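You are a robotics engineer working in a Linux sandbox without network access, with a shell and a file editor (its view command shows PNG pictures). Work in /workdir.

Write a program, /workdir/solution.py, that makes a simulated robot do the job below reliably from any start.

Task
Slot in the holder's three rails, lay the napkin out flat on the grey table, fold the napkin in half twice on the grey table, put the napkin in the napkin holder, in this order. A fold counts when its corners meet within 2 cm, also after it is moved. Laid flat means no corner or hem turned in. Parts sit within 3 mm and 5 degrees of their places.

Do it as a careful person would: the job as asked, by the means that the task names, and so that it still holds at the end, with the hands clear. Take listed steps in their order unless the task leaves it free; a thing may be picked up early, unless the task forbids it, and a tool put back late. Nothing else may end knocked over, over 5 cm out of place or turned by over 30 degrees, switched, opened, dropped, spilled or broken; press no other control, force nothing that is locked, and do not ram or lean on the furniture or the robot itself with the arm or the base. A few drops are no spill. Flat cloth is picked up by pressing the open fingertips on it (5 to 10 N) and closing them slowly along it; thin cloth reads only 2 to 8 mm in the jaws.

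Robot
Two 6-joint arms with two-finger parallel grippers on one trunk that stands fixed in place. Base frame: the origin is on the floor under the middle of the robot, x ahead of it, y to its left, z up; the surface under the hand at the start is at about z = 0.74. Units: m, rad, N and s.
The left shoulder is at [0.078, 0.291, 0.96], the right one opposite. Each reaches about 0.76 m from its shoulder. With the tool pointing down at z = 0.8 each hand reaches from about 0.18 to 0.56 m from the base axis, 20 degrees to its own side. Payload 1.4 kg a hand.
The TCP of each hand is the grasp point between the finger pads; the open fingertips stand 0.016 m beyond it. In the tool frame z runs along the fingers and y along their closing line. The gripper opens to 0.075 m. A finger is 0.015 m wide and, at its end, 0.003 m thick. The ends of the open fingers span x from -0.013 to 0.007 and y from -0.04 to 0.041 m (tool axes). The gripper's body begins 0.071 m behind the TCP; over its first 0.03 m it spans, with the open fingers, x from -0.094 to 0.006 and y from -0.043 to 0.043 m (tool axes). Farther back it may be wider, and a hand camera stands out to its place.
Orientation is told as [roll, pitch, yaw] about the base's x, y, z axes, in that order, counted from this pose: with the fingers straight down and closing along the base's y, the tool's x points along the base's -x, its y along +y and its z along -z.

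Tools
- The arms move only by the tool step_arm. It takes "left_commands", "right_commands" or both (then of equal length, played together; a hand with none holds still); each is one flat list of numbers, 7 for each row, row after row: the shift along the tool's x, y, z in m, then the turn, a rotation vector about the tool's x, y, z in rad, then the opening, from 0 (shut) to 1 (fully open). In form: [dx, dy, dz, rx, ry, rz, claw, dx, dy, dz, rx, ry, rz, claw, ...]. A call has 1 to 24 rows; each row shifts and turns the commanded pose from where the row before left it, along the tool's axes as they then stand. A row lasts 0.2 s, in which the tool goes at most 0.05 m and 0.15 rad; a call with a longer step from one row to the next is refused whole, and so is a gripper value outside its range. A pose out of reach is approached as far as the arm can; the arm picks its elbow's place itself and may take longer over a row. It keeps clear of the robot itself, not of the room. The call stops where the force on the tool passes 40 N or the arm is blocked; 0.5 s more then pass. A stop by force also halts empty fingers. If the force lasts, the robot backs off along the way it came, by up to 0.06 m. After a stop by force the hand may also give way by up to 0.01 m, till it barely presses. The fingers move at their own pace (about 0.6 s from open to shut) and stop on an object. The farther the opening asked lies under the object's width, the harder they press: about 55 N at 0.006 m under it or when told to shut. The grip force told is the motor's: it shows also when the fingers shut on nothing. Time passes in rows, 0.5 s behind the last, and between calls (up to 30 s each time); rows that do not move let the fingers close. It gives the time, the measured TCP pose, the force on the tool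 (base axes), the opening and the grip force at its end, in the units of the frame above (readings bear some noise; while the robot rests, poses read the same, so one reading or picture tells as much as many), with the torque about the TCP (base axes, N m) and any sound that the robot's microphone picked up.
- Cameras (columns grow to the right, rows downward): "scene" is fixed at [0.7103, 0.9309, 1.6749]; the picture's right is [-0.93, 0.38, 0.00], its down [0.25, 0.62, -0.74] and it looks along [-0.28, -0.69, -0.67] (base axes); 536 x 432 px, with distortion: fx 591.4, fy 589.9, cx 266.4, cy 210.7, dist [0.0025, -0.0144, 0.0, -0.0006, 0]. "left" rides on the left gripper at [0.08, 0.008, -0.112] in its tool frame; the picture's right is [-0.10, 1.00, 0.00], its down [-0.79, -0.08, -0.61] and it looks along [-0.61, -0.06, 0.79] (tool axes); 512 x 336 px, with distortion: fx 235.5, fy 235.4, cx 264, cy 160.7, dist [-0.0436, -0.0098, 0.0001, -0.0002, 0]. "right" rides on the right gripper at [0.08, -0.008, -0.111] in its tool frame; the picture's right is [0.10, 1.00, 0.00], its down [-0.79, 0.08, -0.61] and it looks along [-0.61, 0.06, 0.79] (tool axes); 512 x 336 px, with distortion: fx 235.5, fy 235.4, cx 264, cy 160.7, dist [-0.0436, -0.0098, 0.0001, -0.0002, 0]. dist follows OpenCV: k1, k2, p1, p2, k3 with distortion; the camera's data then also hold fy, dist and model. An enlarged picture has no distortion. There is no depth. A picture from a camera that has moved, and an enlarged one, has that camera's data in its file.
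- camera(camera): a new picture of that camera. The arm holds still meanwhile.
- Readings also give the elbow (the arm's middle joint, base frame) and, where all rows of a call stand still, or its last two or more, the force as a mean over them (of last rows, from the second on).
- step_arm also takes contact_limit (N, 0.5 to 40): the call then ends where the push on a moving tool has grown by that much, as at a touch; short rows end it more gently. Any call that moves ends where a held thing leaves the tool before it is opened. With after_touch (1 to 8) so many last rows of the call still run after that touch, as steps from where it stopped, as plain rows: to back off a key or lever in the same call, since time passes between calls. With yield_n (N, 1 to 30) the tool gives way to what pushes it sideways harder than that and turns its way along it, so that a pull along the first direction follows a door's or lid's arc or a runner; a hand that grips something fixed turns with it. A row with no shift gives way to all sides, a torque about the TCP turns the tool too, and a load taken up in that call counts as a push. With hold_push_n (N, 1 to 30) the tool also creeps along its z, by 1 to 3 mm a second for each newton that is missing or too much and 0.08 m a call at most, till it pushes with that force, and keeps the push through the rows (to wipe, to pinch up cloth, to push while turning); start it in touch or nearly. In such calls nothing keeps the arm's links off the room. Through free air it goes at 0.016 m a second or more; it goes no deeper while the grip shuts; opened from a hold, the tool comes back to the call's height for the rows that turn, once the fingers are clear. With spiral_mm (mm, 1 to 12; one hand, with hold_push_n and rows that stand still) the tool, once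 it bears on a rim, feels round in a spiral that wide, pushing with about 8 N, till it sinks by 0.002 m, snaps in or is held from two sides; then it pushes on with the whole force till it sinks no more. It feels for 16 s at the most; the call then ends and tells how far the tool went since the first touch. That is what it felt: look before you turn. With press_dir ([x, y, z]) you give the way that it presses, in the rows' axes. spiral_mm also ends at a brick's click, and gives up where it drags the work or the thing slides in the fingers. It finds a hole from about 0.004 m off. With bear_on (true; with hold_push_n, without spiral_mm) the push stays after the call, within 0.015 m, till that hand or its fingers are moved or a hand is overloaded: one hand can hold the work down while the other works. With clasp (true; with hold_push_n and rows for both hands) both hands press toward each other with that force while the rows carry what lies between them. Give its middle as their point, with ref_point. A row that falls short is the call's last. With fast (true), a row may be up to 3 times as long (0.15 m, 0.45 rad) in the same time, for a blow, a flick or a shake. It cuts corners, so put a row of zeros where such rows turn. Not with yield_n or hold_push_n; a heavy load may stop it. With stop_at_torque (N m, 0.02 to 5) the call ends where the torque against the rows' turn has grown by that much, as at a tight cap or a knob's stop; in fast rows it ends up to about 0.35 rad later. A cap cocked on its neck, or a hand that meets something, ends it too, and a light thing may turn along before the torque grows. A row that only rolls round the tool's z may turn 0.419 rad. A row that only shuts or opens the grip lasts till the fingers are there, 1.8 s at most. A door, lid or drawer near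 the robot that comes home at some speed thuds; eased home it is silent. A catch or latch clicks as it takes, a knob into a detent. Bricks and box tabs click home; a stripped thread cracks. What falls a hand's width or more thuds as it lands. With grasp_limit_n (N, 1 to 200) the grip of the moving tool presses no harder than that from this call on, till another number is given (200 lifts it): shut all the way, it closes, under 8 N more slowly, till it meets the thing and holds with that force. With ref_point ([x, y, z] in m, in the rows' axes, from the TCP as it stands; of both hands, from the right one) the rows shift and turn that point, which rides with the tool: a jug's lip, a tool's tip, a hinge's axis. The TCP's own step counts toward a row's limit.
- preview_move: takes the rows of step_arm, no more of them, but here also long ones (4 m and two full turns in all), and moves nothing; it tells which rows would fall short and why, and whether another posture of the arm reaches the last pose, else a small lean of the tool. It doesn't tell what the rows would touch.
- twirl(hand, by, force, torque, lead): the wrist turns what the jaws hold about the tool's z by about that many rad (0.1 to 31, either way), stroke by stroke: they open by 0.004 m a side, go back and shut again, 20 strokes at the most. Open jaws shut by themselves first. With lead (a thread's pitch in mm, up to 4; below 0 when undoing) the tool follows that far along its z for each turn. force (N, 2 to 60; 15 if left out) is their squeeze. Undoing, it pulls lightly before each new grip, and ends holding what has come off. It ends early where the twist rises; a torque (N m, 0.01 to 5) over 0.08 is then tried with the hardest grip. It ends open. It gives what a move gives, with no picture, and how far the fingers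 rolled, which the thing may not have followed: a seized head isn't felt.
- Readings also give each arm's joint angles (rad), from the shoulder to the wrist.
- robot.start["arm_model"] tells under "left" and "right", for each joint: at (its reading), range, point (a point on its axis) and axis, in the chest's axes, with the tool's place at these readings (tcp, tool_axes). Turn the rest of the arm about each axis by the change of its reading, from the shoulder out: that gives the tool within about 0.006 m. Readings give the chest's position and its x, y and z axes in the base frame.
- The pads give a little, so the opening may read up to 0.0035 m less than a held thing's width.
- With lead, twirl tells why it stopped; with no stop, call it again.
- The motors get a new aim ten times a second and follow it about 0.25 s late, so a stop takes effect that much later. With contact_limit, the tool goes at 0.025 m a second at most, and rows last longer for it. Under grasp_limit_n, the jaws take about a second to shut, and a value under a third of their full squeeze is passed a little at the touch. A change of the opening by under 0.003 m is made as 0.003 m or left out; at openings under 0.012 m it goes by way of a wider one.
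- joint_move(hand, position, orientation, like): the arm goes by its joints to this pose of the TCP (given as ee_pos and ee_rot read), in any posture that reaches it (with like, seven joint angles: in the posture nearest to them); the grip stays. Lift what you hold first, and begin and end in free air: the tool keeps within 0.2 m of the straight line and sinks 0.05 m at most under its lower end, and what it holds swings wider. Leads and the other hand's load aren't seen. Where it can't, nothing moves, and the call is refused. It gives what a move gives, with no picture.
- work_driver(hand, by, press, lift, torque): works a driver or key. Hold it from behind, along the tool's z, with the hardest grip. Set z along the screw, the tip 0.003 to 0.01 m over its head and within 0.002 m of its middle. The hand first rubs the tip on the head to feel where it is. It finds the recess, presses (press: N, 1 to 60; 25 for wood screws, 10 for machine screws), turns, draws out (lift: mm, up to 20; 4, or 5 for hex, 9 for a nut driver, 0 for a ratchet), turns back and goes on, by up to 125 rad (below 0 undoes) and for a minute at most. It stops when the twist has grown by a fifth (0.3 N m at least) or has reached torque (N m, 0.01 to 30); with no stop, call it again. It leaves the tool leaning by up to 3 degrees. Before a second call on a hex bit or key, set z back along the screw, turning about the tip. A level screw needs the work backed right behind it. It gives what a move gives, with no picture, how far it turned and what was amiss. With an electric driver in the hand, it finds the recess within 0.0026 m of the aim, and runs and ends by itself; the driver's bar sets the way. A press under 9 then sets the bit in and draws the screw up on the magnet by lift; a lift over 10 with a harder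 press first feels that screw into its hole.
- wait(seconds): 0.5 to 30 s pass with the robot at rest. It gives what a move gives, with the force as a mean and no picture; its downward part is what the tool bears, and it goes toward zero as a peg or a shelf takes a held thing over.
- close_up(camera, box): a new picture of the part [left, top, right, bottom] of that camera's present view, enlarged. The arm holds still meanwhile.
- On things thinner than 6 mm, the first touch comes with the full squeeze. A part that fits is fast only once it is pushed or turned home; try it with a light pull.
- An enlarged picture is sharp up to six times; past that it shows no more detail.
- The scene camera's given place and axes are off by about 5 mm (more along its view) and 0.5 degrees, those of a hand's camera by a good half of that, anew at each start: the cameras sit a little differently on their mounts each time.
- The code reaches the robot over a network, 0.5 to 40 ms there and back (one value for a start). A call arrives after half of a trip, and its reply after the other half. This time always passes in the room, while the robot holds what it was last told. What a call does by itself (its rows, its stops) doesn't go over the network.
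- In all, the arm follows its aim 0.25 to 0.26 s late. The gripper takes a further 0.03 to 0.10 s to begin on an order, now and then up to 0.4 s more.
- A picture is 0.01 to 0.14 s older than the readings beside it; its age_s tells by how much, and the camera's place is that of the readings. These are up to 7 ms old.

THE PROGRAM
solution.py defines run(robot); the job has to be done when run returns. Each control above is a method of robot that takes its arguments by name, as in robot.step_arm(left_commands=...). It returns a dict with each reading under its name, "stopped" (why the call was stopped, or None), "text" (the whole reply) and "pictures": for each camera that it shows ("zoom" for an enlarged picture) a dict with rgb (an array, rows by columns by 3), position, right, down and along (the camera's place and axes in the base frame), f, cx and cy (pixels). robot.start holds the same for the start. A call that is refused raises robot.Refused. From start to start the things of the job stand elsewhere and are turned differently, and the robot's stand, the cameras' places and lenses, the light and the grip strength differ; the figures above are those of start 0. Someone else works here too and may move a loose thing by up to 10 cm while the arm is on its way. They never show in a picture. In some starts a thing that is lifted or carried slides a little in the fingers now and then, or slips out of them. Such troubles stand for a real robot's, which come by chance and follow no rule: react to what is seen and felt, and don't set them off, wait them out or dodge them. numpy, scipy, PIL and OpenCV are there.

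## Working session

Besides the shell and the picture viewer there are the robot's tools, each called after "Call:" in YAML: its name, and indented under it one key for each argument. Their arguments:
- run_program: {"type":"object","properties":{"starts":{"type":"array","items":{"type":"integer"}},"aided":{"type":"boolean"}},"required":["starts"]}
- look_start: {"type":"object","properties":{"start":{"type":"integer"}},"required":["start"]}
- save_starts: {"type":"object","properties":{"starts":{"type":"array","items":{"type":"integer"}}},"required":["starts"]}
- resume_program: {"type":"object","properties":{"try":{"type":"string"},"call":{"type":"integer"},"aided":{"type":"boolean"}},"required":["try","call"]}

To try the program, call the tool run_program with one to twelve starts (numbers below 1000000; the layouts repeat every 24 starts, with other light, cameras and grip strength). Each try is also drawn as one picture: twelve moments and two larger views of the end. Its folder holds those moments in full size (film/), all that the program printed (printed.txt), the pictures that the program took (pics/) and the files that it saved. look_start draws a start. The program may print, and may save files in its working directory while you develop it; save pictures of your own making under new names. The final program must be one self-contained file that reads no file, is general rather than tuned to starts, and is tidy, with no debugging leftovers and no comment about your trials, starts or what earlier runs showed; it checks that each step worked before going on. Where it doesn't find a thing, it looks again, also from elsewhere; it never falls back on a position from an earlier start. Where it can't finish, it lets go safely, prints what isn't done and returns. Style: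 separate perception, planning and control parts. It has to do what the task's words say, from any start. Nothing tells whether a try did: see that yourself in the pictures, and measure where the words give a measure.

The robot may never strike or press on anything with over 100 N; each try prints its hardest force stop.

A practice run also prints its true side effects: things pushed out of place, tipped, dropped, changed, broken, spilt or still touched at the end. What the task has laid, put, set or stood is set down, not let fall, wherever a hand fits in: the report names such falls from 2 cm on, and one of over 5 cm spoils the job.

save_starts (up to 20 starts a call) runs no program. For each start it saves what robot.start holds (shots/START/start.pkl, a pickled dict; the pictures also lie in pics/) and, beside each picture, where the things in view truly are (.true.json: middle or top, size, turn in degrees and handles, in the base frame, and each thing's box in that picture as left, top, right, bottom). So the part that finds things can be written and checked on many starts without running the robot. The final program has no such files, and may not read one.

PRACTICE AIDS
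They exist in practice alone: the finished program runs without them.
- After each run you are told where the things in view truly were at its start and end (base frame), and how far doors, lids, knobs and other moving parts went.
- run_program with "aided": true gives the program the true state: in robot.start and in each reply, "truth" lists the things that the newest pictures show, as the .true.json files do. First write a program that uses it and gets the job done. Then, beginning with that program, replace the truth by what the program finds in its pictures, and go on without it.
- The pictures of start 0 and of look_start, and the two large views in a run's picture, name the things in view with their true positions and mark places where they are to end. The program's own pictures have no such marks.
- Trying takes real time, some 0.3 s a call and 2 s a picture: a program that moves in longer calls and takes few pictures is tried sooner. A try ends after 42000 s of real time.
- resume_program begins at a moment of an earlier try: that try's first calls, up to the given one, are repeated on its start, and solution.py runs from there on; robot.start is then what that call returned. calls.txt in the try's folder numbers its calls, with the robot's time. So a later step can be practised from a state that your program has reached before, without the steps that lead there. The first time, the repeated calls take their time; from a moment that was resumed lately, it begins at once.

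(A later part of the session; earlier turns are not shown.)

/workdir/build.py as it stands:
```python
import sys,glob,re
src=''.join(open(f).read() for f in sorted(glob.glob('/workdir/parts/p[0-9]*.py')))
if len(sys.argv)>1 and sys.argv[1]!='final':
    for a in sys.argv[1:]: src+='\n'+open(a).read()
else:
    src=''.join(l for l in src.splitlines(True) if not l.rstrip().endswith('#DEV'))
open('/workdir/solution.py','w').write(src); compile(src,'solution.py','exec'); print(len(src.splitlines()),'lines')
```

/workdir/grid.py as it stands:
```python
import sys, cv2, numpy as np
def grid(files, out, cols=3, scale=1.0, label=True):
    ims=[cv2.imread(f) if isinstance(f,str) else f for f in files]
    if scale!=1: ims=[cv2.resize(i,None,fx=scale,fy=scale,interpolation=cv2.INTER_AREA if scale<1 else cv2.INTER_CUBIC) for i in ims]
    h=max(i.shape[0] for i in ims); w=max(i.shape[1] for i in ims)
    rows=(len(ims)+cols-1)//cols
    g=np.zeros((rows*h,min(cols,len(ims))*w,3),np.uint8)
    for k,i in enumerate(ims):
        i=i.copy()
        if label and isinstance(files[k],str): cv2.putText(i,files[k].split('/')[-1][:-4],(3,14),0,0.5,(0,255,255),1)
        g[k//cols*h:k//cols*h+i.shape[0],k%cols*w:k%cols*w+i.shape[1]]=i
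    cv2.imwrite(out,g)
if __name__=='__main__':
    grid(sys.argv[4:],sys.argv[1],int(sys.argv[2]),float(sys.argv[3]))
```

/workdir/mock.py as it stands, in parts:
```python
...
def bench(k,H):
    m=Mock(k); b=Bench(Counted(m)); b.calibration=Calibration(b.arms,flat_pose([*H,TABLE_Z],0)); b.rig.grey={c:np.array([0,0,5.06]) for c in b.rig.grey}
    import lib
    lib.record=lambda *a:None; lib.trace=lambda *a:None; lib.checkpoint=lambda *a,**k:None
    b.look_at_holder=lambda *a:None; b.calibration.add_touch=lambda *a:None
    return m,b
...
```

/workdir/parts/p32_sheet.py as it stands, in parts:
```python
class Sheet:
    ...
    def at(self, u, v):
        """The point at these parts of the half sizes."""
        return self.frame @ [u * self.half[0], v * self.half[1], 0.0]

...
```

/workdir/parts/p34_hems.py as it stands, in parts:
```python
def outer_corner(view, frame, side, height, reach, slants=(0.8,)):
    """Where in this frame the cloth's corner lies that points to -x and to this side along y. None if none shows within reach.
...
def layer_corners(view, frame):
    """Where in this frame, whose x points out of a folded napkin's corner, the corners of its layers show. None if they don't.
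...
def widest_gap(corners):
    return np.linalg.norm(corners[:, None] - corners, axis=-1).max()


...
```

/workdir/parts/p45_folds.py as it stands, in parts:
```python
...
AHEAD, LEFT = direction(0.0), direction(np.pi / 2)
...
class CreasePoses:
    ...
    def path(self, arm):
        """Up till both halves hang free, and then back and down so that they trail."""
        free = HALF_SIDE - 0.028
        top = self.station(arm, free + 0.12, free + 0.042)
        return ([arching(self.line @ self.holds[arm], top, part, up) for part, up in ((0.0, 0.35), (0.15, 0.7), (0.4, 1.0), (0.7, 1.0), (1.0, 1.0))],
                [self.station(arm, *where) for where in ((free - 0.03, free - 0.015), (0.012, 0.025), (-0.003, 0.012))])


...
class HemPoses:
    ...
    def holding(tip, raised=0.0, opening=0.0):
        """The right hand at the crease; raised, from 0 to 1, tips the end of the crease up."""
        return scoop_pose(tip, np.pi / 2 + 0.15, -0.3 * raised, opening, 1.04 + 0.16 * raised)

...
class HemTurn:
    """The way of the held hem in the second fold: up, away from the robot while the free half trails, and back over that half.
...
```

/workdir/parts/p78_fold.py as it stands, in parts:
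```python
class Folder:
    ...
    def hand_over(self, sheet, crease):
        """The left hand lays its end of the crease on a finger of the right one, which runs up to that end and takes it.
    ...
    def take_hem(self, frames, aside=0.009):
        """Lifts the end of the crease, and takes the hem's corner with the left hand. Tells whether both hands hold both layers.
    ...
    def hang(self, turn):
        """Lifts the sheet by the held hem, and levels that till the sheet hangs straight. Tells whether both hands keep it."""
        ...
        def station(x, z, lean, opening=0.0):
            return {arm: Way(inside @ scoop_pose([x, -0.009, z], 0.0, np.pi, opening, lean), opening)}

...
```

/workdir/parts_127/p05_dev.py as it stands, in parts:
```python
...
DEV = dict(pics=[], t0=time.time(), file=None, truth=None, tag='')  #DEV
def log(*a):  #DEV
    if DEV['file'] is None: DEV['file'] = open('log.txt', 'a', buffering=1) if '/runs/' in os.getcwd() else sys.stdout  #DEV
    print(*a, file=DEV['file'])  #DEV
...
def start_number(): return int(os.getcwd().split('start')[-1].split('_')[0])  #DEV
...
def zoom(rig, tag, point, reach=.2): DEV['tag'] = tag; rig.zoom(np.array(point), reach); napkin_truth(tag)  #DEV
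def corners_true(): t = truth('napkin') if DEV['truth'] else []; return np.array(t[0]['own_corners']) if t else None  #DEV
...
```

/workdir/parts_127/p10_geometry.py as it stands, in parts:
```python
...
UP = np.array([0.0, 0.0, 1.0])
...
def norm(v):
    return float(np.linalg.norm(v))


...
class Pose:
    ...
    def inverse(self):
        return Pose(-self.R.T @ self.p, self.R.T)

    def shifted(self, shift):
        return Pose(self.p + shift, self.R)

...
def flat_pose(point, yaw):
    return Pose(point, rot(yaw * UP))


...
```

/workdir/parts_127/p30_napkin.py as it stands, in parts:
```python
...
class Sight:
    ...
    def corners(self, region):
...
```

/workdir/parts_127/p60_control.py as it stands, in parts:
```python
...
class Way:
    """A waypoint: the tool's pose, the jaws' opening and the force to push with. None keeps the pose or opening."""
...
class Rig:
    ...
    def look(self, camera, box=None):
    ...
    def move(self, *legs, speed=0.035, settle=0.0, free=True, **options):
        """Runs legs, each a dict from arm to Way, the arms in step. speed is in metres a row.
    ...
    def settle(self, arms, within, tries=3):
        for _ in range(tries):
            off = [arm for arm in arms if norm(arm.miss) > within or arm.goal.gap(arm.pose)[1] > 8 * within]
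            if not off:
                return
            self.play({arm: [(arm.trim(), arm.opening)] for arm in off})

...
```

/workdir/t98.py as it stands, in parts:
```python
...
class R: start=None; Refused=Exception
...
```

```bash
cd /workdir && sed -n 226,246p parts/p78* && cat parts/p05* parts/p34* && cat t99.py && sed -n 1,246p parts/p60*
```

```text
            if not self.follow(turn, stations, 0.02):
                return False
            self.rig.settle(self.bench.arms, 0.003)
            low = outer_corner(self.rig.look("right"), turn.corners[right] @ Pose(-0.09 * AHEAD), -1, 0.03, 0.1)
            log('  hang', low, turn.slope)  #DEV
            if low is None or abs(low[1]) < 0.012:
                break
            turn.slope, stations = turn.slope - 0.55 * low[1], stations[-1:]
        return True

    def turn_hem(self, turn):
        """Hangs the sheet up, lays its free half down, and brings the held half back over that. Tells whether both hands keep it.

        Each hand aims at the corner that it sees under its own."""
        if not self.hang(turn):
            return False
        for speed, stations, reach in HemTurn.DOWN:
            if not self.follow(turn, stations, speed):
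                return False
            turn.aim({arm: outer_corner(self.rig.look(arm.name), turn.corners[arm], arm.side, 0.002, reach, slants)
                      for arm, slants in zip(self.bench.arms, ((0.35, 2.8), (0.8,)))})
import sys, os, time, pickle  #DEV
np.set_printoptions(precision=4, suppress=True, linewidth=190)  #DEV
DEV = dict(pics=[], t0=time.time(), file=None, truth=None, tag='')  #DEV
def log(*a):  #DEV
    if DEV['file'] is None: DEV['file'] = open('log.txt', 'a', buffering=1) if '/runs/' in os.getcwd() else sys.stdout  #DEV
    print(*a, file=DEV['file'])  #DEV
def record(rig, camera, picture, reply, view):  #DEV
    watch()  #DEV
    DEV['truth'] = reply.get('truth', DEV['truth']); n = len(DEV['pics']); DEV['pics'].append(n)  #DEV
    os.makedirs('rec', exist_ok=True)  #DEV
    pic = dict(picture); pic['rgb'] = cv2.imencode('.png', picture['rgb'][..., ::-1])[1]  #DEV
    pickle.dump(dict(pic=pic, cam=camera, tag=DEV['tag'], grey=rig.grey[camera], truth=reply.get('truth'), fingers=np.packbits(view.hidden), cal=(view.pose.p, view.pose.R), tools={h: (a.pose.p, a.pose.R) for h, a in rig.arms.items()}, qs={h: a.q for h, a in rig.arms.items()}, lead={h: a.lead for h, a in rig.arms.items()}, lag={h: a.aim_q - a.q for h, a in rig.arms.items()}, r={k: v for k, v in rig.reply.items() if k not in ('pictures', 'text', 'truth')}), open(f'rec/{n:03d}.pkl', 'wb'))  #DEV
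    log(f'  pic {n} {camera} {DEV["tag"]}')  #DEV
def trace(rig, chunks):  #DEV
    watch()  #DEV
    for l in rig.reply['text'].splitlines():  #DEV
        if not l.startswith(('left_', 'right_', 'time_s', 'chest', 'left joints allow', 'right joints allow', 'truth', 'stops so far')): log('    TEXT', l[:300])  #DEV
    for a, c in chunks.items(): log(f"    t={rig.reply['time_s']:.1f} real={time.time()-DEV['t0']:.0f} {a.name[0]} n={len(c)} tip={(a.tip*1000).round(1)} miss={(a.miss*1000).round(1)} rot={np.degrees(rotvec(a.goal.R@a.pose.R.T)).round(1)} lag={((a.aim_q-a.q)*1000).round(0)} F={rig.reply[a.name+'_wrist_force']} w={a.width} gf={a.squeeze} {rig.reply['stopped'] or ''}")  #DEV
def truth(name): return [t for t in DEV['truth'] if t['name'] == name]  #DEV
def start_number(): return int(os.getcwd().split('start')[-1].split('_')[0])  #DEV
DEV['limit'] = 1500  #DEV
def watch():  #DEV
    if '/runs/' in os.getcwd() and time.time() - DEV['t0'] > DEV['limit']: raise KeyboardInterrupt('watchdog')  #DEV
class Counted:  #DEV
    def __init__(s, robot, n=0): s.r = robot; s.start = robot.start; s.Refused = robot.Refused; DEV['calls'] = n  #DEV
    def __getattr__(s, k):  #DEV
        def f(**kw): r = getattr(s.r, k)(**kw); DEV['calls'] += 1; return r  #DEV
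        return f  #DEV
def checkpoint(b, name, **extra):  #DEV
    c = b.calibration; d = dict(start=b.rig.robot.start, calls=DEV['calls'], state=c.state, spread=c.spread, reply={k: v for k, v in b.rig.reply.items() if k != 'pictures'}, slotted=[(p.p, p.R) for p in b.slotted], extra=extra, arms={h: {k: getattr(a, k) for k in ('aim_q', 'goal_q', 'lead', 'push', 'opening', 'motors')} for h, a in b.rig.arms.items()})  #DEV
    pickle.dump(d, open(f'ck_{name}.pkl', 'wb')); log('CHECKPOINT', name, 'call', DEV['calls'])  #DEV
def restore(cls, robot, file):  #DEV
    DEV['t0'] = time.time(); d = pickle.load(open(file, 'rb')); r = Counted(robot, d['calls']); r.start = d['start']; b = cls(r)  #DEV
    b.calibration = c = Calibration(b.arms, Pose()); c.state, c.spread = d['state'], d['spread']; b.rig.read(d['reply']); b.slotted = [Pose(*p) for p in d['slotted']]  #DEV
    for h, a in b.rig.arms.items():  #DEV
        a.__dict__.update(d['arms'][h]); a.calibrate(c.state[c.part[a]][:6], c.state[c.part[a]][6:])  #DEV
    return b, d['extra']  #DEV
def napkin_truth(tag=''):  #DEV
    for t in (truth('napkin') if DEV['truth'] else [])[:1]:  #DEV
        oc = np.array(t['own_corners']); log('NAPKIN', tag, 'open', t['lies_open'], 'top', t['top_z'], (oc * 1000).round().astype(int).tolist(), 'sides', (np.linalg.norm(oc - np.roll(oc, 1, 0), axis=1) * 1000).round())  #DEV
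def rail_truth(rail, holder):  #DEV
    if not DEV['truth']: return  #DEV
    H = [t for t in truth('napkin holder') if 'centre' in t]; R = truth('rhinestone rail')  #DEV
    if not H or not R: return log('    truth: none')  #DEV
    H = flat_pose(at_height(H[0]['centre'], TABLE_Z), np.radians(H[0]['yaw'] + 90)); mine = holder.inverse() @ rail  #DEV
    t = min(R, key=lambda t: norm(H.inverse() @ t['centre'] - mine.p))  #DEV
    log('    truth: rail', ((H.inverse() @ t['centre']) * 1000).round(), 'yaw', t['yaw'], 'tilt', t['tilt'], t['foot_top_z'], 'believed', (mine.p * 1000).round(1), round(np.degrees(mine.yaw), 1), 'holder', H.p[:2], round(np.degrees(H.yaw)))  #DEV
def rails_truth():  #DEV
    H = [t for t in truth('napkin holder') if 'centre' in t] if DEV['truth'] else []  #DEV
    if not H: return None  #DEV
    H = flat_pose(at_height(H[0]['centre'], TABLE_Z), np.radians(H[0]['yaw'] + 90))  #DEV
    return [((H.inverse() @ t['centre']) * 1000).round().astype(int).tolist() + [t['tilt']] for t in truth('rhinestone rail')]  #DEV
def zoom(rig, tag, point, reach=.2): DEV['tag'] = tag; rig.zoom(np.array(point), reach); napkin_truth(tag)  #DEV
def corners_true(): t = truth('napkin') if DEV['truth'] else []; return np.array(t[0]['own_corners']) if t else None  #DEV
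def fold_truth(tag):  #DEV
    c = corners_true()  #DEV
    if c is not None: log(tag, 'xy gaps', np.sort(np.linalg.norm(c[:, None, :2] - c[None, :, :2], axis=-1)[np.triu_indices(4, 1)] * 1000).round())  #DEV
def peep(rig, tag, arms):  #DEV
    if DEV.get('peep') or not arms: DEV['tag'] = tag; [rig.look(c) for c in [a.name for a in arms] or ['scene']]  #DEV
def corner_ids(grips):  #DEV
    c = corners_true(); d = [np.linalg.norm((c - g.corner.point)[:, :2], axis=1) for g in grips] if c is not None else []  #DEV
    return ''.join(str(e.argmin()) if e.min() < .03 else 'abcd'[e.argmin()] if e.min() < .07 else '-' for e in d)  #DEV
def hold_hem(grips): return all(grip.at_corner and abs(wrap(tool_yaw(grip.pose) - heading(grip.hem), np.pi)) < 0.4 for grip in grips)  #DEV
def hem_shot(rig, frames, tag):  #DEV
    f = frames[rig.left]; zoom(rig, 'z-' + tag, f @ [.1, -.08, .03], .16); DEV['tag'] = tag  #DEV
    if corners_true() is not None: log('HEM', tag, rig.left.width, rig.right.width, (f.inverse() @ np.array([*corners_true(), rig.left.tip, rig.right.tip]) * 1000).round().astype(int).tolist())  #DEV


def outer_corner(view, frame, side, height, reach, slants=(0.8,)):
    """Where in this frame the cloth's corner lies that points to -x and to this side along y. None if none shows within reach.

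    It is the mean of the outermost points in the directions with these slants, which lies between the corners of two layers."""
    rows, columns = np.nonzero(ndimage.binary_opening(view.purple > 0.14, np.ones((3, 3))))
    pixels = np.c_[columns, rows]
    points = view.on_level(pixels, frame.p[2] + height)
    local = frame.inverse() @ points

    def outermost(among, slant):
        return among[np.argsort(local[among, 0] - slant * side * local[among, 1])[:5]]

    near = np.flatnonzero((np.abs(local[:, :2]) < reach + 0.04).all(axis=1) & ((points - view.pose.p) @ view.pose.R[:, 2] > 0))
    tip = outermost(near, 0.8)
    if len(near) < 300 or not view.shows(pixels[tip], 3).all() or np.abs(local[tip, :2]).max() > reach:
        return None
    near = near[np.linalg.norm(local[near] - local[tip[0]], axis=1) < 0.03]
    return at_height(np.mean([local[outermost(near, slant)] for slant in slants], axis=(0, 1)), 0.0)


def layer_corners(view, frame):
    """Where in this frame, whose x points out of a folded napkin's corner, the corners of its layers show. None if they don't.

    The top layer's comes first: it ends where a wedge no longer fits between the edges' shadows. The others are tips of the outline."""
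    chart = Chart((-0.075, -0.055), (0.035, 0.055), 0.00025)
    pixels = view.project(frame @ chart.points(0.001))
    shown = view.shows(pixels, 4)
    parts = ndimage.label(ndimage.binary_opening(view.sample(view.purple, pixels) > 0.14, np.ones((5, 5))))[0]
    cloth = ndimage.binary_fill_holes(parts == 1 + np.bincount(parts.ravel(), minlength=2)[1:].argmax())
    inner = ndimage.binary_erosion(cloth & shown, iterations=6)
    if inner.sum() < 5000:
        return None
    shade = np.log(view.rgb.sum(axis=2, dtype=np.float32) + 10)
    steep = view.sample(ndimage.gaussian_gradient_magnitude(shade - cv2.GaussianBlur(shade, (0, 0), 4.0), 1.5), pixels)
    edges = np.clip(steep / np.median(steep[inner]) - 3.0, 0, 1)
    wedge = cv2.fillConvexPoly(np.zeros((141, 61), np.float32), np.array([[30, 140], [0, 70], [0, 0], [60, 0], [60, 70]]), 1.0)
    clear = np.argwhere(inner & (cv2.filter2D(np.maximum(edges, ~cloth) * shown, -1, wedge, anchor=(30, 140)) < 25))
    reach = (cloth * np.arange(len(cloth))[:, None]).max(axis=0)
    tips = [(reach[column], column) for column in signal.find_peaks(reach, prominence=4)[0] if shown[reach[column], column]]
    DEBUG['stack'] = (edges * cloth, cloth, clear, tips)  #DEV
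    if len(clear) == 0 or not tips:
        return None
    top = view.on_level(pixels[tuple(clear[-1])], frame.p[2] + 0.006)
    return np.vstack([frame.inverse() @ top, chart.point(tips, 0.001)])


def widest_gap(corners):
    return np.linalg.norm(corners[:, None] - corners, axis=-1).max()


def ends_short(view, frame):
    """Whether a lower layer ends too far short of the hems, seen from low down at the open side, which runs along this frame's x.

    The gaps between the layers taper off along that side. Only at a layer's end does a shadow stop all at once."""
    chart = Chart((-0.075, 0.0), (0.03, 0.015), 0.00025)
    pixels = view.project(frame @ chart.points(0.002))
    cloth = ndimage.binary_opening((view.sample(view.purple, pixels) > 0.14) & view.shows(pixels, 10), np.ones((5, 5)))
    shade = view.sample(np.log(view.rgb.sum(axis=2, dtype=np.float32) + 30), pixels)
    along, across = (ndimage.gaussian_filter(shade, 1.5, order=order) for order in ((1, 0), (0, 1)))
    steps = ndimage.uniform_filter((-along - 0.7 * np.abs(across)).clip(0) * np.roll(cloth, 5, axis=0), (6, 14), mode="constant")
    short = (np.nonzero(cloth)[0].max(initial=0) - np.arange(len(cloth))) * chart.cell
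    DEBUG['step'] = steps[(short > CORNERS_MEET) & (short < 0.045)].max(initial=0)  #DEV
    return (steps[(short > CORNERS_MEET) & (short < 0.045)] > 0.03).any()
import sys,glob,re,ast,numpy as np
for run in sorted(glob.glob('runs/'+sys.argv[1])):
    for part in open(run+'/log.txt').read().split('FOLD1 True')[1:]:
        out=[]
        for tag in sys.argv[2].split(','):
            m=re.findall(rf'HEM {tag} \S+ \S+ (\[\[.*\]\])',part.split('FOLD2')[0])
            if not m: continue
            c=np.array(ast.literal_eval(m[-1])); o=np.argsort(c[:4,2]); out.append(f"{tag}: low {c[o[0]]}{c[o[1]]} L{c[4]} R{c[5]}")
        if out: print(run[-3:],re.sub(r' +',' ',' | '.join(out)).replace('[ ','['))


# =============================================================================
# Control: the arms
# =============================================================================

class Halt(Exception):
    """A step that cannot be finished."""


class Arm:
    """One arm's readings and commands.

    goal is where the tool is meant to be. The pose that the robot is told, aim, leads it by
    what the joints' friction takes, and by what a wanted push on the work takes."""

    BEHIND = np.array([-10, -27, -13, -16, -15, -18]) * 1e-3
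    AHEAD = np.array([10, 20, 15, 13, 15, 18]) * 1e-3
    PLAY = np.array([3.2, 1.1, 0.0, 1.6, 2.5, 3.7]) * 1e-3
    STIFFNESS = np.array([80.0, 80.0, 80.0, 10.0, 10.0, 10.0])

    def __init__(self, name, start):
        self.name, self.side = name, 1 if name == "left" else -1
        chest = Pose(start["chest position"], np.array(start["chest axes"]).T)
        self.told = self.chain = Chain(start["arm_model"][name], chest)
        tool = Pose(start[name + "_ee_pos"], Rotation.from_euler("xyz", start[name + "_ee_rot"]).as_matrix() @ FINGERS_DOWN)
        self.told_mount = self.mount = tool.inverse() @ View(start["pictures"][name]).pose
        self.opening, self.lead = JAW_TRAVEL, np.zeros(6)
        self.read(start)
        self.restart()

    def read(self, reply):
        self.motors = np.array(reply[self.name + "_joint angles"])[Chain.MOVING]
        self.width = reply[self.name + "_gripper_width"]
        self.squeeze = reply[self.name + "_gripper_force"]

    def read_camera(self, camera):
        """Takes the joint angles from the pose that is told with a picture."""
        tool, slopes = self.told.jacobian(self.motors)
        error = tool.error_to(camera @ self.told_mount.inverse())
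        self.motors = self.motors + np.linalg.lstsq(slopes, error, rcond=1e-3)[0]

    def calibrate(self, offsets, mount):
        self.chain = self.told.offset_by(offsets)
        self.mount = self.told_mount.turned(mount[3:]).shifted(mount[:3])
        self.goal = self.chain.forward(self.goal_q)

    @property
    def q(self):
        return self.motors - self.PLAY * np.clip(self.lead / self.AHEAD, -1, 1)

    @property
    def pose(self):
        return self.chain.forward(self.q)

    def restart(self):
        """Takes the command to lie where the arm is."""
        self.aim_q, self.lead, self.push = self.motors, np.zeros(6), np.zeros(3)
        self.stay()

    def stay(self):
        """Makes the place that the arm has got to its goal."""
        self.goal_q, self.goal = self.q, self.pose

    def advance(self, q, push):
        """Moves the goal on to these joint angles, and gives the aim that brings the arm there."""
        self.lead = np.clip(self.lead + 5 * (q - self.goal_q), self.BEHIND, self.AHEAD)
        (self.goal, slopes), self.goal_q, self.push = self.chain.jacobian(q), q, push
        return q + self.lead + slopes[:3].T @ push / self.STIFFNESS

    def trim(self):
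        """The aim that takes out what is left of the error in free air."""
        error = self.goal_q - self.q
        lag = np.clip(self.aim_q - self.q, 1.6 * self.BEHIND, 1.6 * self.AHEAD)
        lead = np.where(error > 0, np.maximum(lag, 0.8 * self.AHEAD), np.minimum(lag, 0.8 * self.BEHIND))
        self.lead = np.where(np.abs(error) > 0.0015, lead, lag - error)
        return self.goal_q + self.lead

    @property
    def tip(self):
        return self.pose @ FINGERTIP

    @property
    def miss(self):
        return self.goal @ FINGERTIP - self.tip


class Way:
    """A waypoint: the tool's pose, the jaws' opening and the force to push with. None keeps the pose or opening."""

    def __init__(self, pose=None, opening=None, push=(0.0, 0.0, 0.0), swing=False):
        self.pose, self.opening, self.push, self.swing = pose, opening, np.array(push, float), swing


class Rig:
    """The robot's arms and cameras."""

    def __init__(self, robot):
        self.robot = robot
        self.arms = {name: Arm(name, robot.start) for name in HANDS}
        self.left, self.right = self.arms["left"], self.arms["right"]
        self.grey = {name: View(picture).grey for name, picture in robot.start["pictures"].items()}
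        self.scene, self.scene_error = View(robot.start["pictures"]["scene"]), Pose()
        self.reply = robot.start

    def other(self, arm):
        return self.left if arm is self.right else self.right

    def read(self, reply):
        self.reply = reply
        for arm in self.arms.values():
            arm.read(reply)

    def look(self, camera, box=None):
        if box is None:
            reply = self.robot.camera(camera=camera)
        else:
            reply = self.robot.close_up(camera=camera, box=[int(v) for v in box])
        picture = reply["pictures"][camera if box is None else "zoom"]
        view = View(picture, self.grey[camera])
        if camera in self.arms:
            arm = self.arms[camera]
            arm.read_camera(view.pose)
            view.pose = arm.pose @ arm.mount
            view.mark_fingers(arm.pose, arm.width)
        else:
            view.pose = self.scene_error @ view.pose
        for arm in self.arms.values():
            if arm.name != camera:
                view.mark_balls(arm.chain.body(arm.q))
        record(self, camera, picture, reply, view)  #DEV
        return view

    def zoom(self, point, reach, camera="scene", view=None):
        """An enlarged picture of the level square that reaches so far round the point. A hand's camera needs its present view."""
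        view = view or self.scene
        pixels = view.project(box_corners(point, (reach, reach, 0.0)))
        low = np.clip(pixels.min(axis=0), 0, view.size - 41)
        return self.look(camera, np.r_[low, np.clip(pixels.max(axis=0), low + 40, view.size - 1)])

    def move(self, *legs, speed=0.035, settle=0.0, free=True, **options):
        """Runs legs, each a dict from arm to Way, the arms in step. speed is in metres a row.

        With settle, it corrects the end till it is that near. A move in free air that falls short
        is tried once more. Tells whether it ran to its end."""
        tracks = {arm: [] for arm in self.arms.values() if any(arm in leg for leg in legs)}
        for number, leg in enumerate(legs):
            count = max(self.rows_for(arm, way, speed) for arm, way in leg.items())
            parts = np.arange(1, count + 1) / count
            if number == len(legs) - 1 and count > 1:
                parts = np.r_[parts[:-1], 1 - 0.3 / count, 1.0]
            for arm, track in tracks.items():
                track += self.track(arm, leg.get(arm, Way(push=arm.push)), parts)
        ends = {arm: Way(arm.goal, arm.opening) for arm in tracks}
        done = self.play(tracks, **options)
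        if free and not done and not self.reply["stopped"]:
            done = self.move(ends, speed=speed, free=False)
        if done and settle:
            self.settle(list(tracks), settle)
        return done

    def go(self, arm, pose=None, opening=None, push=(0.0, 0.0, 0.0), swing=False, **options):
        return self.move({arm: Way(pose, opening, push, swing)}, **options)

    def settle(self, arms, within, tries=3):
        for _ in range(tries):
            off = [arm for arm in arms if norm(arm.miss) > within or arm.goal.gap(arm.pose)[1] > 8 * within]
            if not off:
                return
            self.play({arm: [(arm.trim(), arm.opening)] for arm in off})

    @staticmethod
    def rows_for(arm, way, speed):
        q = arm.goal_q if way.pose is None else arm.chain.solve(way.pose, None if way.swing else arm.goal_q)[0]
        shift, turn = arm.goal.gap(arm.chain.forward(q))
        turn = max(turn, np.abs(q - arm.goal_q).max() * (1.0 if way.swing else 0.5))
        jaws = 0.0 if way.opening is None else abs(way.opening - arm.opening)
        return int(np.ceil(max(shift / speed, turn / min(0.13, 6 * speed), norm(way.push - arm.push) / 4,
                               jaws / speed if speed < 0.01 else 0.0, 0.5)))

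    @staticmethod
    def track(arm, way, parts):
        """The aims and openings of one leg: straight, or by the joints if it is a swing."""
        begin, begin_q, push, opening = arm.goal, arm.goal_q, arm.push, arm.opening
        end = begin if way.pose is None else way.pose
        end_q = arm.chain.solve(end)[0] if way.swing else None
        arm.opening = opening if way.opening is None else float(np.clip(way.opening, 0, JAW_TRAVEL))
        rows = []
        for part in parts:
            if way.swing:
                q = begin_q + part * (end_q - begin_q)
            else:
                q = arm.chain.solve(begin.toward(end, part), arm.goal_q)[0]
                if part == 1 and norm(arm.chain.forward(q) @ FINGERTIP - end @ FINGERTIP) > .004: log('UNREACHED', arm.name, end.p, arm.chain.forward(q).gap(end))  #DEV
            rows.append((arm.advance(q, push + part * (way.push - push)), opening + part * (arm.opening - opening)))
        return rows

    def play(self, tracks, **options):
        """Sends tracks of (aim, opening) as rows that keep to the robot's limits."""
        rows = {arm: [] for arm in tracks}
        last = {arm: arm.aim_q for arm in tracks}
        for aims in zip(*tracks.values()):
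            gaps = [arm.told.forward(last[arm]).gap(arm.told.forward(q)) for arm, (q, _) in zip(tracks, aims)]
            count = int(np.ceil(max(max(shift / 0.047, turn / 0.143, 0.5) for shift, turn in gaps)))
            for arm, (q, opening) in zip(tracks, aims):
                for before, after in zip(np.linspace(last[arm], q, count + 1), np.linspace(last[arm], q, count + 1)[1:]):
                    step = arm.told.forward(before).inverse() @ arm.told.forward(after)
                    rows[arm].append((after, [*step.p, *rotvec(step.R), opening / JAW_TRAVEL]))
                last[arm] = q
        for first in range(0, len(next(iter(rows.values()))), 24):
            chunks = {arm: rows[arm][first:first + 24] for arm in rows}
            self.read(self.robot.step_arm(**{arm.name + "_commands": [float(v) for _, row in chunk for v in row]
                                             for arm, chunk in chunks.items()}, **options))
            for arm, chunk in chunks.items():
                arm.aim_q = chunk[-1][0]
            trace(self, chunks)  #DEV
            if self.reply["stopped"]:
                for arm in chunks:
                    arm.restart()
                return False
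            short = [arm for arm in chunks if arm.name + " hand out of reach" in self.reply["text"]]
            if short:
                for arm in chunks:
                    arm.restart()
                    self.resync(arm)
                return False
        return True

    def resync(self, arm):
        """Sets the robot's command to where the arm is. Tells whether the robot took that."""
        try:
            reply = self.robot.joint_move(hand=arm.name, position=self.reply[arm.name + "_ee_pos"],
                                          orientation=self.reply[arm.name + "_ee_rot"], like=self.reply[arm.name + "_joint angles"])
        except self.robot.Refused:
            log('  RESYNC refused')  #DEV
            return False
        arm.restart()
        self.read(reply)
        log('  RESYNC', arm.name, ((arm.aim_q - arm.motors) * 1000).round(), self.reply['time_s'], self.reply['text'][:200] if self.reply['stopped'] else '')  #DEV
        return True

    def renew(self, arm):
        """Commands an arm in free air anew, if it rests farther from its goal than friction accounts for."""
        goal = arm.goal
        if (np.abs(arm.goal_q - arm.q) > 1.2 * arm.AHEAD).any() and self.resync(arm):
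            self.go(arm, goal, free=False)
```

```bash
cd /workdir && cat > exp.py <<'EOF'
def X(tag, frame, rig):
    c = corners_true()
    if c is not None: log('X', tag, rig.left.width, rig.right.width, len(DEV['pics']) - 1, (frame.inverse() @ np.array([*c, rig.left.tip, rig.right.tip]) * 1000).round().astype(int).tolist())
    return None if c is None else frame.inverse() @ c
LOW = ((-0.05,0.28,.7),(0.04,0.21,.7),(0.11,0.15,.6),(0.18,0.09,.45),(0.245,0.055,.3),(0.18,0.11,.45),(0.14,0.135,.5),(0.11,0.12,.4))
VARS = dict(A=(-0.11, HemTurn.DOWN[0][1], 0, 0), B=(-0.14, LOW, 0, 0), C=(-0.14, LOW, 0.015, 0), D=(-0.14, LOW, 0, 0.01),
            E=(-0.11, ((0.0, 0.28, 0.7), (0.08, 0.22, 0.7), (0.04, 0.27, 0.7), (0.12, 0.21, 0.6), (0.17, 0.16, 0.5), (0.13, 0.12, 0.4)), 0, 0.01))
class Turn2(HemTurn):
    lead = stretch = 0.0
    def pose(self, arm, x, height, pitch, part=1.0, opening=0.0):
        return super().pose(arm, x, height, pitch, part, opening).shifted(arm.side * (self.stretch / 2 * self.corners[arm].R[:, 1] + self.lead / 2 * UP))
class Folder2(Folder):
    def lay(self, crease):
        rig, right, arms = self.rig, self.rig.right, self.bench.arms
        base = dict(crease.holds)
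        for n in range(9):
            s = (0.0, 0.012)[(n + start_number()) % 2]
            crease.holds = {a: h.shifted(np.sign(h.p[1]) * s / 2 * LEFT) for a, h in base.items()}
            paths = [crease.path(arm) for arm in arms]
            if n: paths = [([p[1][0], p[0][-1]], p[1]) for p in paths]
            for speed, *parts in zip((0.03 if n else 0.02, 0.015), *paths):
                rig.move(*[dict(zip(arms, map(Way, poses))) for poses in zip(*parts)], speed=speed)
                if len(self.hands.holding()) < 2: return False
                if speed > 0.016 and n < 2: DEV['tag'] = 'x-top'; rig.zoom(crease.end @ [0.27, 0, 0.08], .2); X(f'top{s}', crease.end, rig)
            rig.settle(arms, 0.003)
            DEV['tag'] = 'x-laid'; rig.zoom(crease.end @ [0.1, 0, 0], .17); c = X(f'laid{s}', crease.end, rig)
            if n < 4:
                for a in arms: DEV['tag'] = 'x-hand'; v = rig.look(a.name); DEV['tag'] = 'x-handz'; rig.zoom(crease.end @ [0.165, np.sign(base[a].p[1]) * 0.165, 0], .06, a.name, v)
            if n >= 3 and c is not None:
                o = np.argsort(c[:, 1])
                if max(norm(c[o[0]] - c[o[1]]), norm(c[o[2]] - c[o[3]])) < 0.012 + 0.002 * (n - 3): break
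        rig.move({right: Way(opening=0.018)}, *[{right: Way(crease.station(right, *where))} for where in
                                                ((-0.007, 0.012), (-0.025, 0.02, 0.2), (-0.02, 0.08, 0.1))], speed=0.012)
        return bool(self.hands.holding())
    def follow(self, turn, stations, speed):
        self.rig.move(*[{arm: Way(turn.pose(arm, *station)) for arm in self.bench.arms} for station in stations], speed=speed, free=False)
        return len(self.hands.holding()) == 2
    def quarter(self, sheet):
        rig, left = self.rig, self.rig.left
        frames = self.hand_over(sheet, self.crease)
        self.open_corners = [sheet.at(-1, 1), sheet.at(1, 1)]
        if frames is None or not any(self.take_hem(frames, aside) for aside in (0.009, 0.0)): return None
        turn = Turn2(frames, self.holds); f = turn.planned[left]
        X('taken', frames[left], rig)
        for n in range(40):
            k = 'ABCDE'[(n + start_number()) % 5]; x, stations, turn.lead, turn.stretch = VARS[k]
            lead, turn.lead = turn.lead, 0.0
            turn.RISE = (HemTurn.RISE[:2] if n == 0 else ((0.03, 0.25, 0.7),)) + ((x, 0.32, 0.7),)
            if not self.hang(turn): return None
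            if n < 5: DEV['tag'] = 'x-hang'; rig.zoom(f @ [x + .02, -.08, .12], .15)
            X('hang' + k, f, rig); turn.lead = lead
            if not self.follow(turn, stations, 0.015): return None
            DEV['tag'] = 'x-low'; view = rig.look('left'); c = X('low' + k, f, rig)
            outer = outer_corner(view, f, 1, 0.003, 0.1)
            if outer is not None:
                corner = f @ flat_pose(outer, 0.75 * np.pi); DEV['tag'] = 'x-lowz'
                cs = layer_corners(rig.zoom(corner @ [-0.014, 0.0, 0.0], 0.05, 'left', view), corner)
                log('XGAP', k, None if cs is None else round(1000 * widest_gap(cs)), corner.p.tolist(), corner.yaw)
        return None
Folder = Folder2
EOF
python build.py exp.py && cat > t101.py <<'EOF'
from lib import *
EOF
cat lib.py | head -40; cat t98.py; cat mock.py | head -60
```

```text
3356 lines
import glob,pickle,json,sys,time,os
src=''.join(open(f).read() for f in sorted(glob.glob('/workdir/parts/p[0-9]*.py')))
exec(compile(src,'all_parts','exec'))
from grid import grid
np.set_printoptions(precision=4, suppress=True, linewidth=170)
def big(v,s=1): return cv2.resize(v.rgb[...,::-1].copy(),None,fx=s,fy=s,interpolation=cv2.INTER_CUBIC)
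def dots(im,P,col,s=1,r=1):
    for p in np.reshape(P,(-1,2)): cv2.circle(im,tuple((((p+.5)*s-.5)*16).astype(int)),int(r*16),col,-1,cv2.LINE_AA,4)
def text(im,t,y=14): cv2.putText(im,t,(3,y),0,0.5,(0,0,0),3); cv2.putText(im,t,(3,y),0,0.5,(0,255,255),1)
def load(f):
    d=pickle.load(open(f,'rb')); d['pic']['rgb']=cv2.imdecode(d['pic']['rgb'],1)[...,::-1].copy(); d['view']=View(d['pic'],d['grey']); d['file']=f
    d['pose']={h:Pose(d['r'][h+'_ee_pos'],Rotation.from_euler('xyz',d['r'][h+'_ee_rot']).as_matrix()@FINGERS_DOWN) for h in HANDS}
    if 'cal' in d: d['view'].pose=Pose(*d['cal']); d['pose']={h:Pose(*d['tools'][h]) for h in HANDS}
    if d['cam']!='scene': d['view'].mark_fingers(d['pose'][d['cam']],d['r'][d['cam']+'_gripper_width'])
    if 'fingers' in d: d['view'].hidden=np.unpackbits(d['fingers']).reshape(d['view'].light.shape)>0
    return d
def recs(run): return [load(f) for f in sorted(glob.glob(f'/workdir/runs/{run}/rec/*.pkl'))]
def shot(k):
    return pickle.load(open(f'/workdir/shots/{k}/start.pkl','rb')), json.load(open(f'/workdir/shots/{k}/pics/000_scene.true.json'))['things']
from lib import *
class R: start=None; Refused=Exception
for run in ('128_start323','128_start318','128_start322'):
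  b,_=restore(Bench,R,glob.glob(f'runs/{run}/ck_round*')[0]); L,Rr=b.arms
  hp=half_place(b.holder); own=Pose(Sheet(hp,HALVED).at(-1,1),hp.R)@Pose(-.012*AHEAD)
  for a,p in ((L,HemPoses.tracing(HemPoses.GRIP,0,0)),(Rr,HemPoses.holding([.032,-.135,.03]))): a.goal=own@p
  for yaw in (-0.3,-0.1):
    t=HemTurn({L:own,Rr:own},{L:np.array([.03,-.042,0]),Rr:np.array([.044,.03,0])})
    m=flat_pose([0.4,own.p[1]-.015,TABLE_Z],yaw)@t.corners[L].inverse(); t.corners={a:m@c for a,c in t.corners.items()}
    print(run,yaw,t.corners[L].p)
    for h,pitch,xs in ((.06,.3,(.2,.23,.26,.29)),(.045,.2,(.2,.23,.26,.29)),(.16,.5,(.17,.2,.23)),(.32,.7,(-.11,-.14,-.17,-.2))):
        out=[]
        for x in xs:
            P={a:t.pose(a,x,h,pitch) for a in b.arms}; S={a:a.chain.solve(p) for a,p in P.items()}
            out.append(f"{x}:"+''.join(a.name[0] for a in S if not S[a][1])+f" st{min(a.chain.off_stand(S[a][0]) for a in S)*1000:.0f} ho{off_holder(L,S[L][0],b.holder)*1000:.0f} z{min((B[:,2]-B[:,3]).min() for B in [np.delete(a.chain.body(S[a][0]),[17,18],0) for a in S])*1000-740:.0f} c{clearance(P)*1000:.0f} |")
        print('  ',h,*out)
from lib import *
class Mock:
    class Refused(Exception): pass
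    def __init__(s,k):
        s.start,_=shot(k); s.arms={h:Arm(h,s.start) for h in HANDS}; s.q={h:a.motors for h,a in s.arms.items()}; s.cmd={h:a.pose for h,a in s.arms.items()}; s.w={h:.075 for h in HANDS}; s.t=0; s.poly=None; s.mingap=1; s.minstand=1
    def reply(s):
        r=dict(s.start); r.update(time_s=s.t,stopped=None,text='')
        for h in HANDS: r[h+'_joint angles']=np.insert(s.q[h],2,0).tolist(); r[h+'_gripper_width']=max(s.w[h],.0025); r[h+'_gripper_force']=50.*(s.w[h]==0)
        return r
    def step_arm(s,left_commands=None,right_commands=None,**kw):
        rows={h:np.reshape(c,(-1,7)) for h,c in zip(HANDS,(left_commands,right_commands)) if c is not None}
        for i in range(len(next(iter(rows.values())))):
            for h,R in rows.items():
                r=R[i]; assert norm(r[:3])<=.05 and norm(r[3:6])<=.15 and 0<=r[6]<=1,r
                s.cmd[h]=s.cmd[h]@Pose(r[:3],rot(r[3:6])); q=s.arms[h].told.solve(s.cmd[h],s.q[h])[0]
                s.q[h]=q-np.clip(q-s.q[h],Arm.BEHIND,Arm.AHEAD); s.w[h]=r[6]*.075
            s.t+=.2; s.mingap=min(s.mingap,arms_apart({s.arms[h]:s.q[h] for h in HANDS})); s.minstand=min([s.minstand]+[s.arms[h].told.off_stand(s.q[h]) for h in HANDS])
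        s.t+=.5; return s.reply()
    def draw(s,pic):
        v=View(pic,np.zeros(3)); im=np.full(pic['rgb'].shape,150,np.uint8)
        if s.poly is not None:
            P=np.vstack([np.linspace(a,b,20) for a,b in zip(s.poly,np.roll(s.poly,-1,0))]); cv2.fillPoly(im,[(v.project(P)*16).astype(np.int32)],(150,70,130),cv2.LINE_AA,4)
        pic['rgb']=im; return pic
    def camera(s,camera):
        pic=dict(s.start['pictures'][camera])
        if camera in HANDS:
            c=s.arms[camera].told.forward(s.q[camera])@s.arms[camera].told_mount; pic.update(position=c.p,right=c.R[:,0],down=c.R[:,1],along=c.R[:,2])
        return dict(pictures={camera:s.draw(pic)})
    def close_up(s,camera,box):
        pic=s.camera(camera)['pictures'][camera]; H,W=pic['rgb'].shape[:2]; l,t,r,b=box; assert 0<=l<r<=W and 0<=t<b<=H,box
        z=min(W/(r-l),H/(b-t)); pic.update(f=pic['f']*z,fy=pic['f']*z,cx=(pic['cx']-(l+r)/2)*z+W/2,cy=(pic['cy']-(t+b)/2)*z+H/2,dist=np.zeros(5))
        return dict(pictures={'zoom':s.draw(pic)})
def bench(k,H):
    m=Mock(k); b=Bench(Counted(m)); b.calibration=Calibration(b.arms,flat_pose([*H,TABLE_Z],0)); b.rig.grey={c:np.array([0,0,5.06]) for c in b.rig.grey}
    import lib
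    lib.record=lambda *a:None; lib.trace=lambda *a:None; lib.checkpoint=lambda *a,**k:None
    b.look_at_holder=lambda *a:None; b.calibration.add_touch=lambda *a:None
    return m,b
def rect(frame,half): return np.array([frame@[u*half[0],v*half[1],0] for u,v in((-1,-1),(1,-1),(1,1),(-1,1))])
if __name__=='__main__':
  for H in ((.54,.255),(.49,.105),(.44,.155)):
    m,b=bench(0,H); sp=Spreader(b); m.poly=rect(flat_pose(sp.place(.39,0),0),SPREAD); b.rest(b.arms)
    do=sp.flatten
    def do2(e,p): m.poly=rect(flat_pose(sp.place(list(e.values())[0][0]-.145*p[0],0),0),SPREAD); do(e,p)
    sp.flatten=do2
    for x in (.555,.225):
        n=b.survey(sp.place(.435,0)); print(sp.try_once(n,[(sp.place(x,0)+[0,s*.165,0],5) for s in (-1,1)],False),m.t,m.mingap,m.minstand)
    sp.try_once(n,[],True); m.poly=rect(flat_pose(sp.place(.44,0),0),SPREAD)
    sheet=sp.lay_flat(); f=Folder(b); lay=f.lay; halves=[HALVED[::-1],QUARTERED,QUARTERED]
    def lay2(arms,crease,*a,**k): lay(arms,crease,*a,**k); m.poly=rect(crease@Pose([.082,0,0]),halves.pop(0))
    f.lay=lay2; q=f.fold_twice(sheet); print(m.t,m.mingap,m.minstand); print(f.put_in_holder(q),m.t,m.mingap,m.minstand); stand_clear(b)
```

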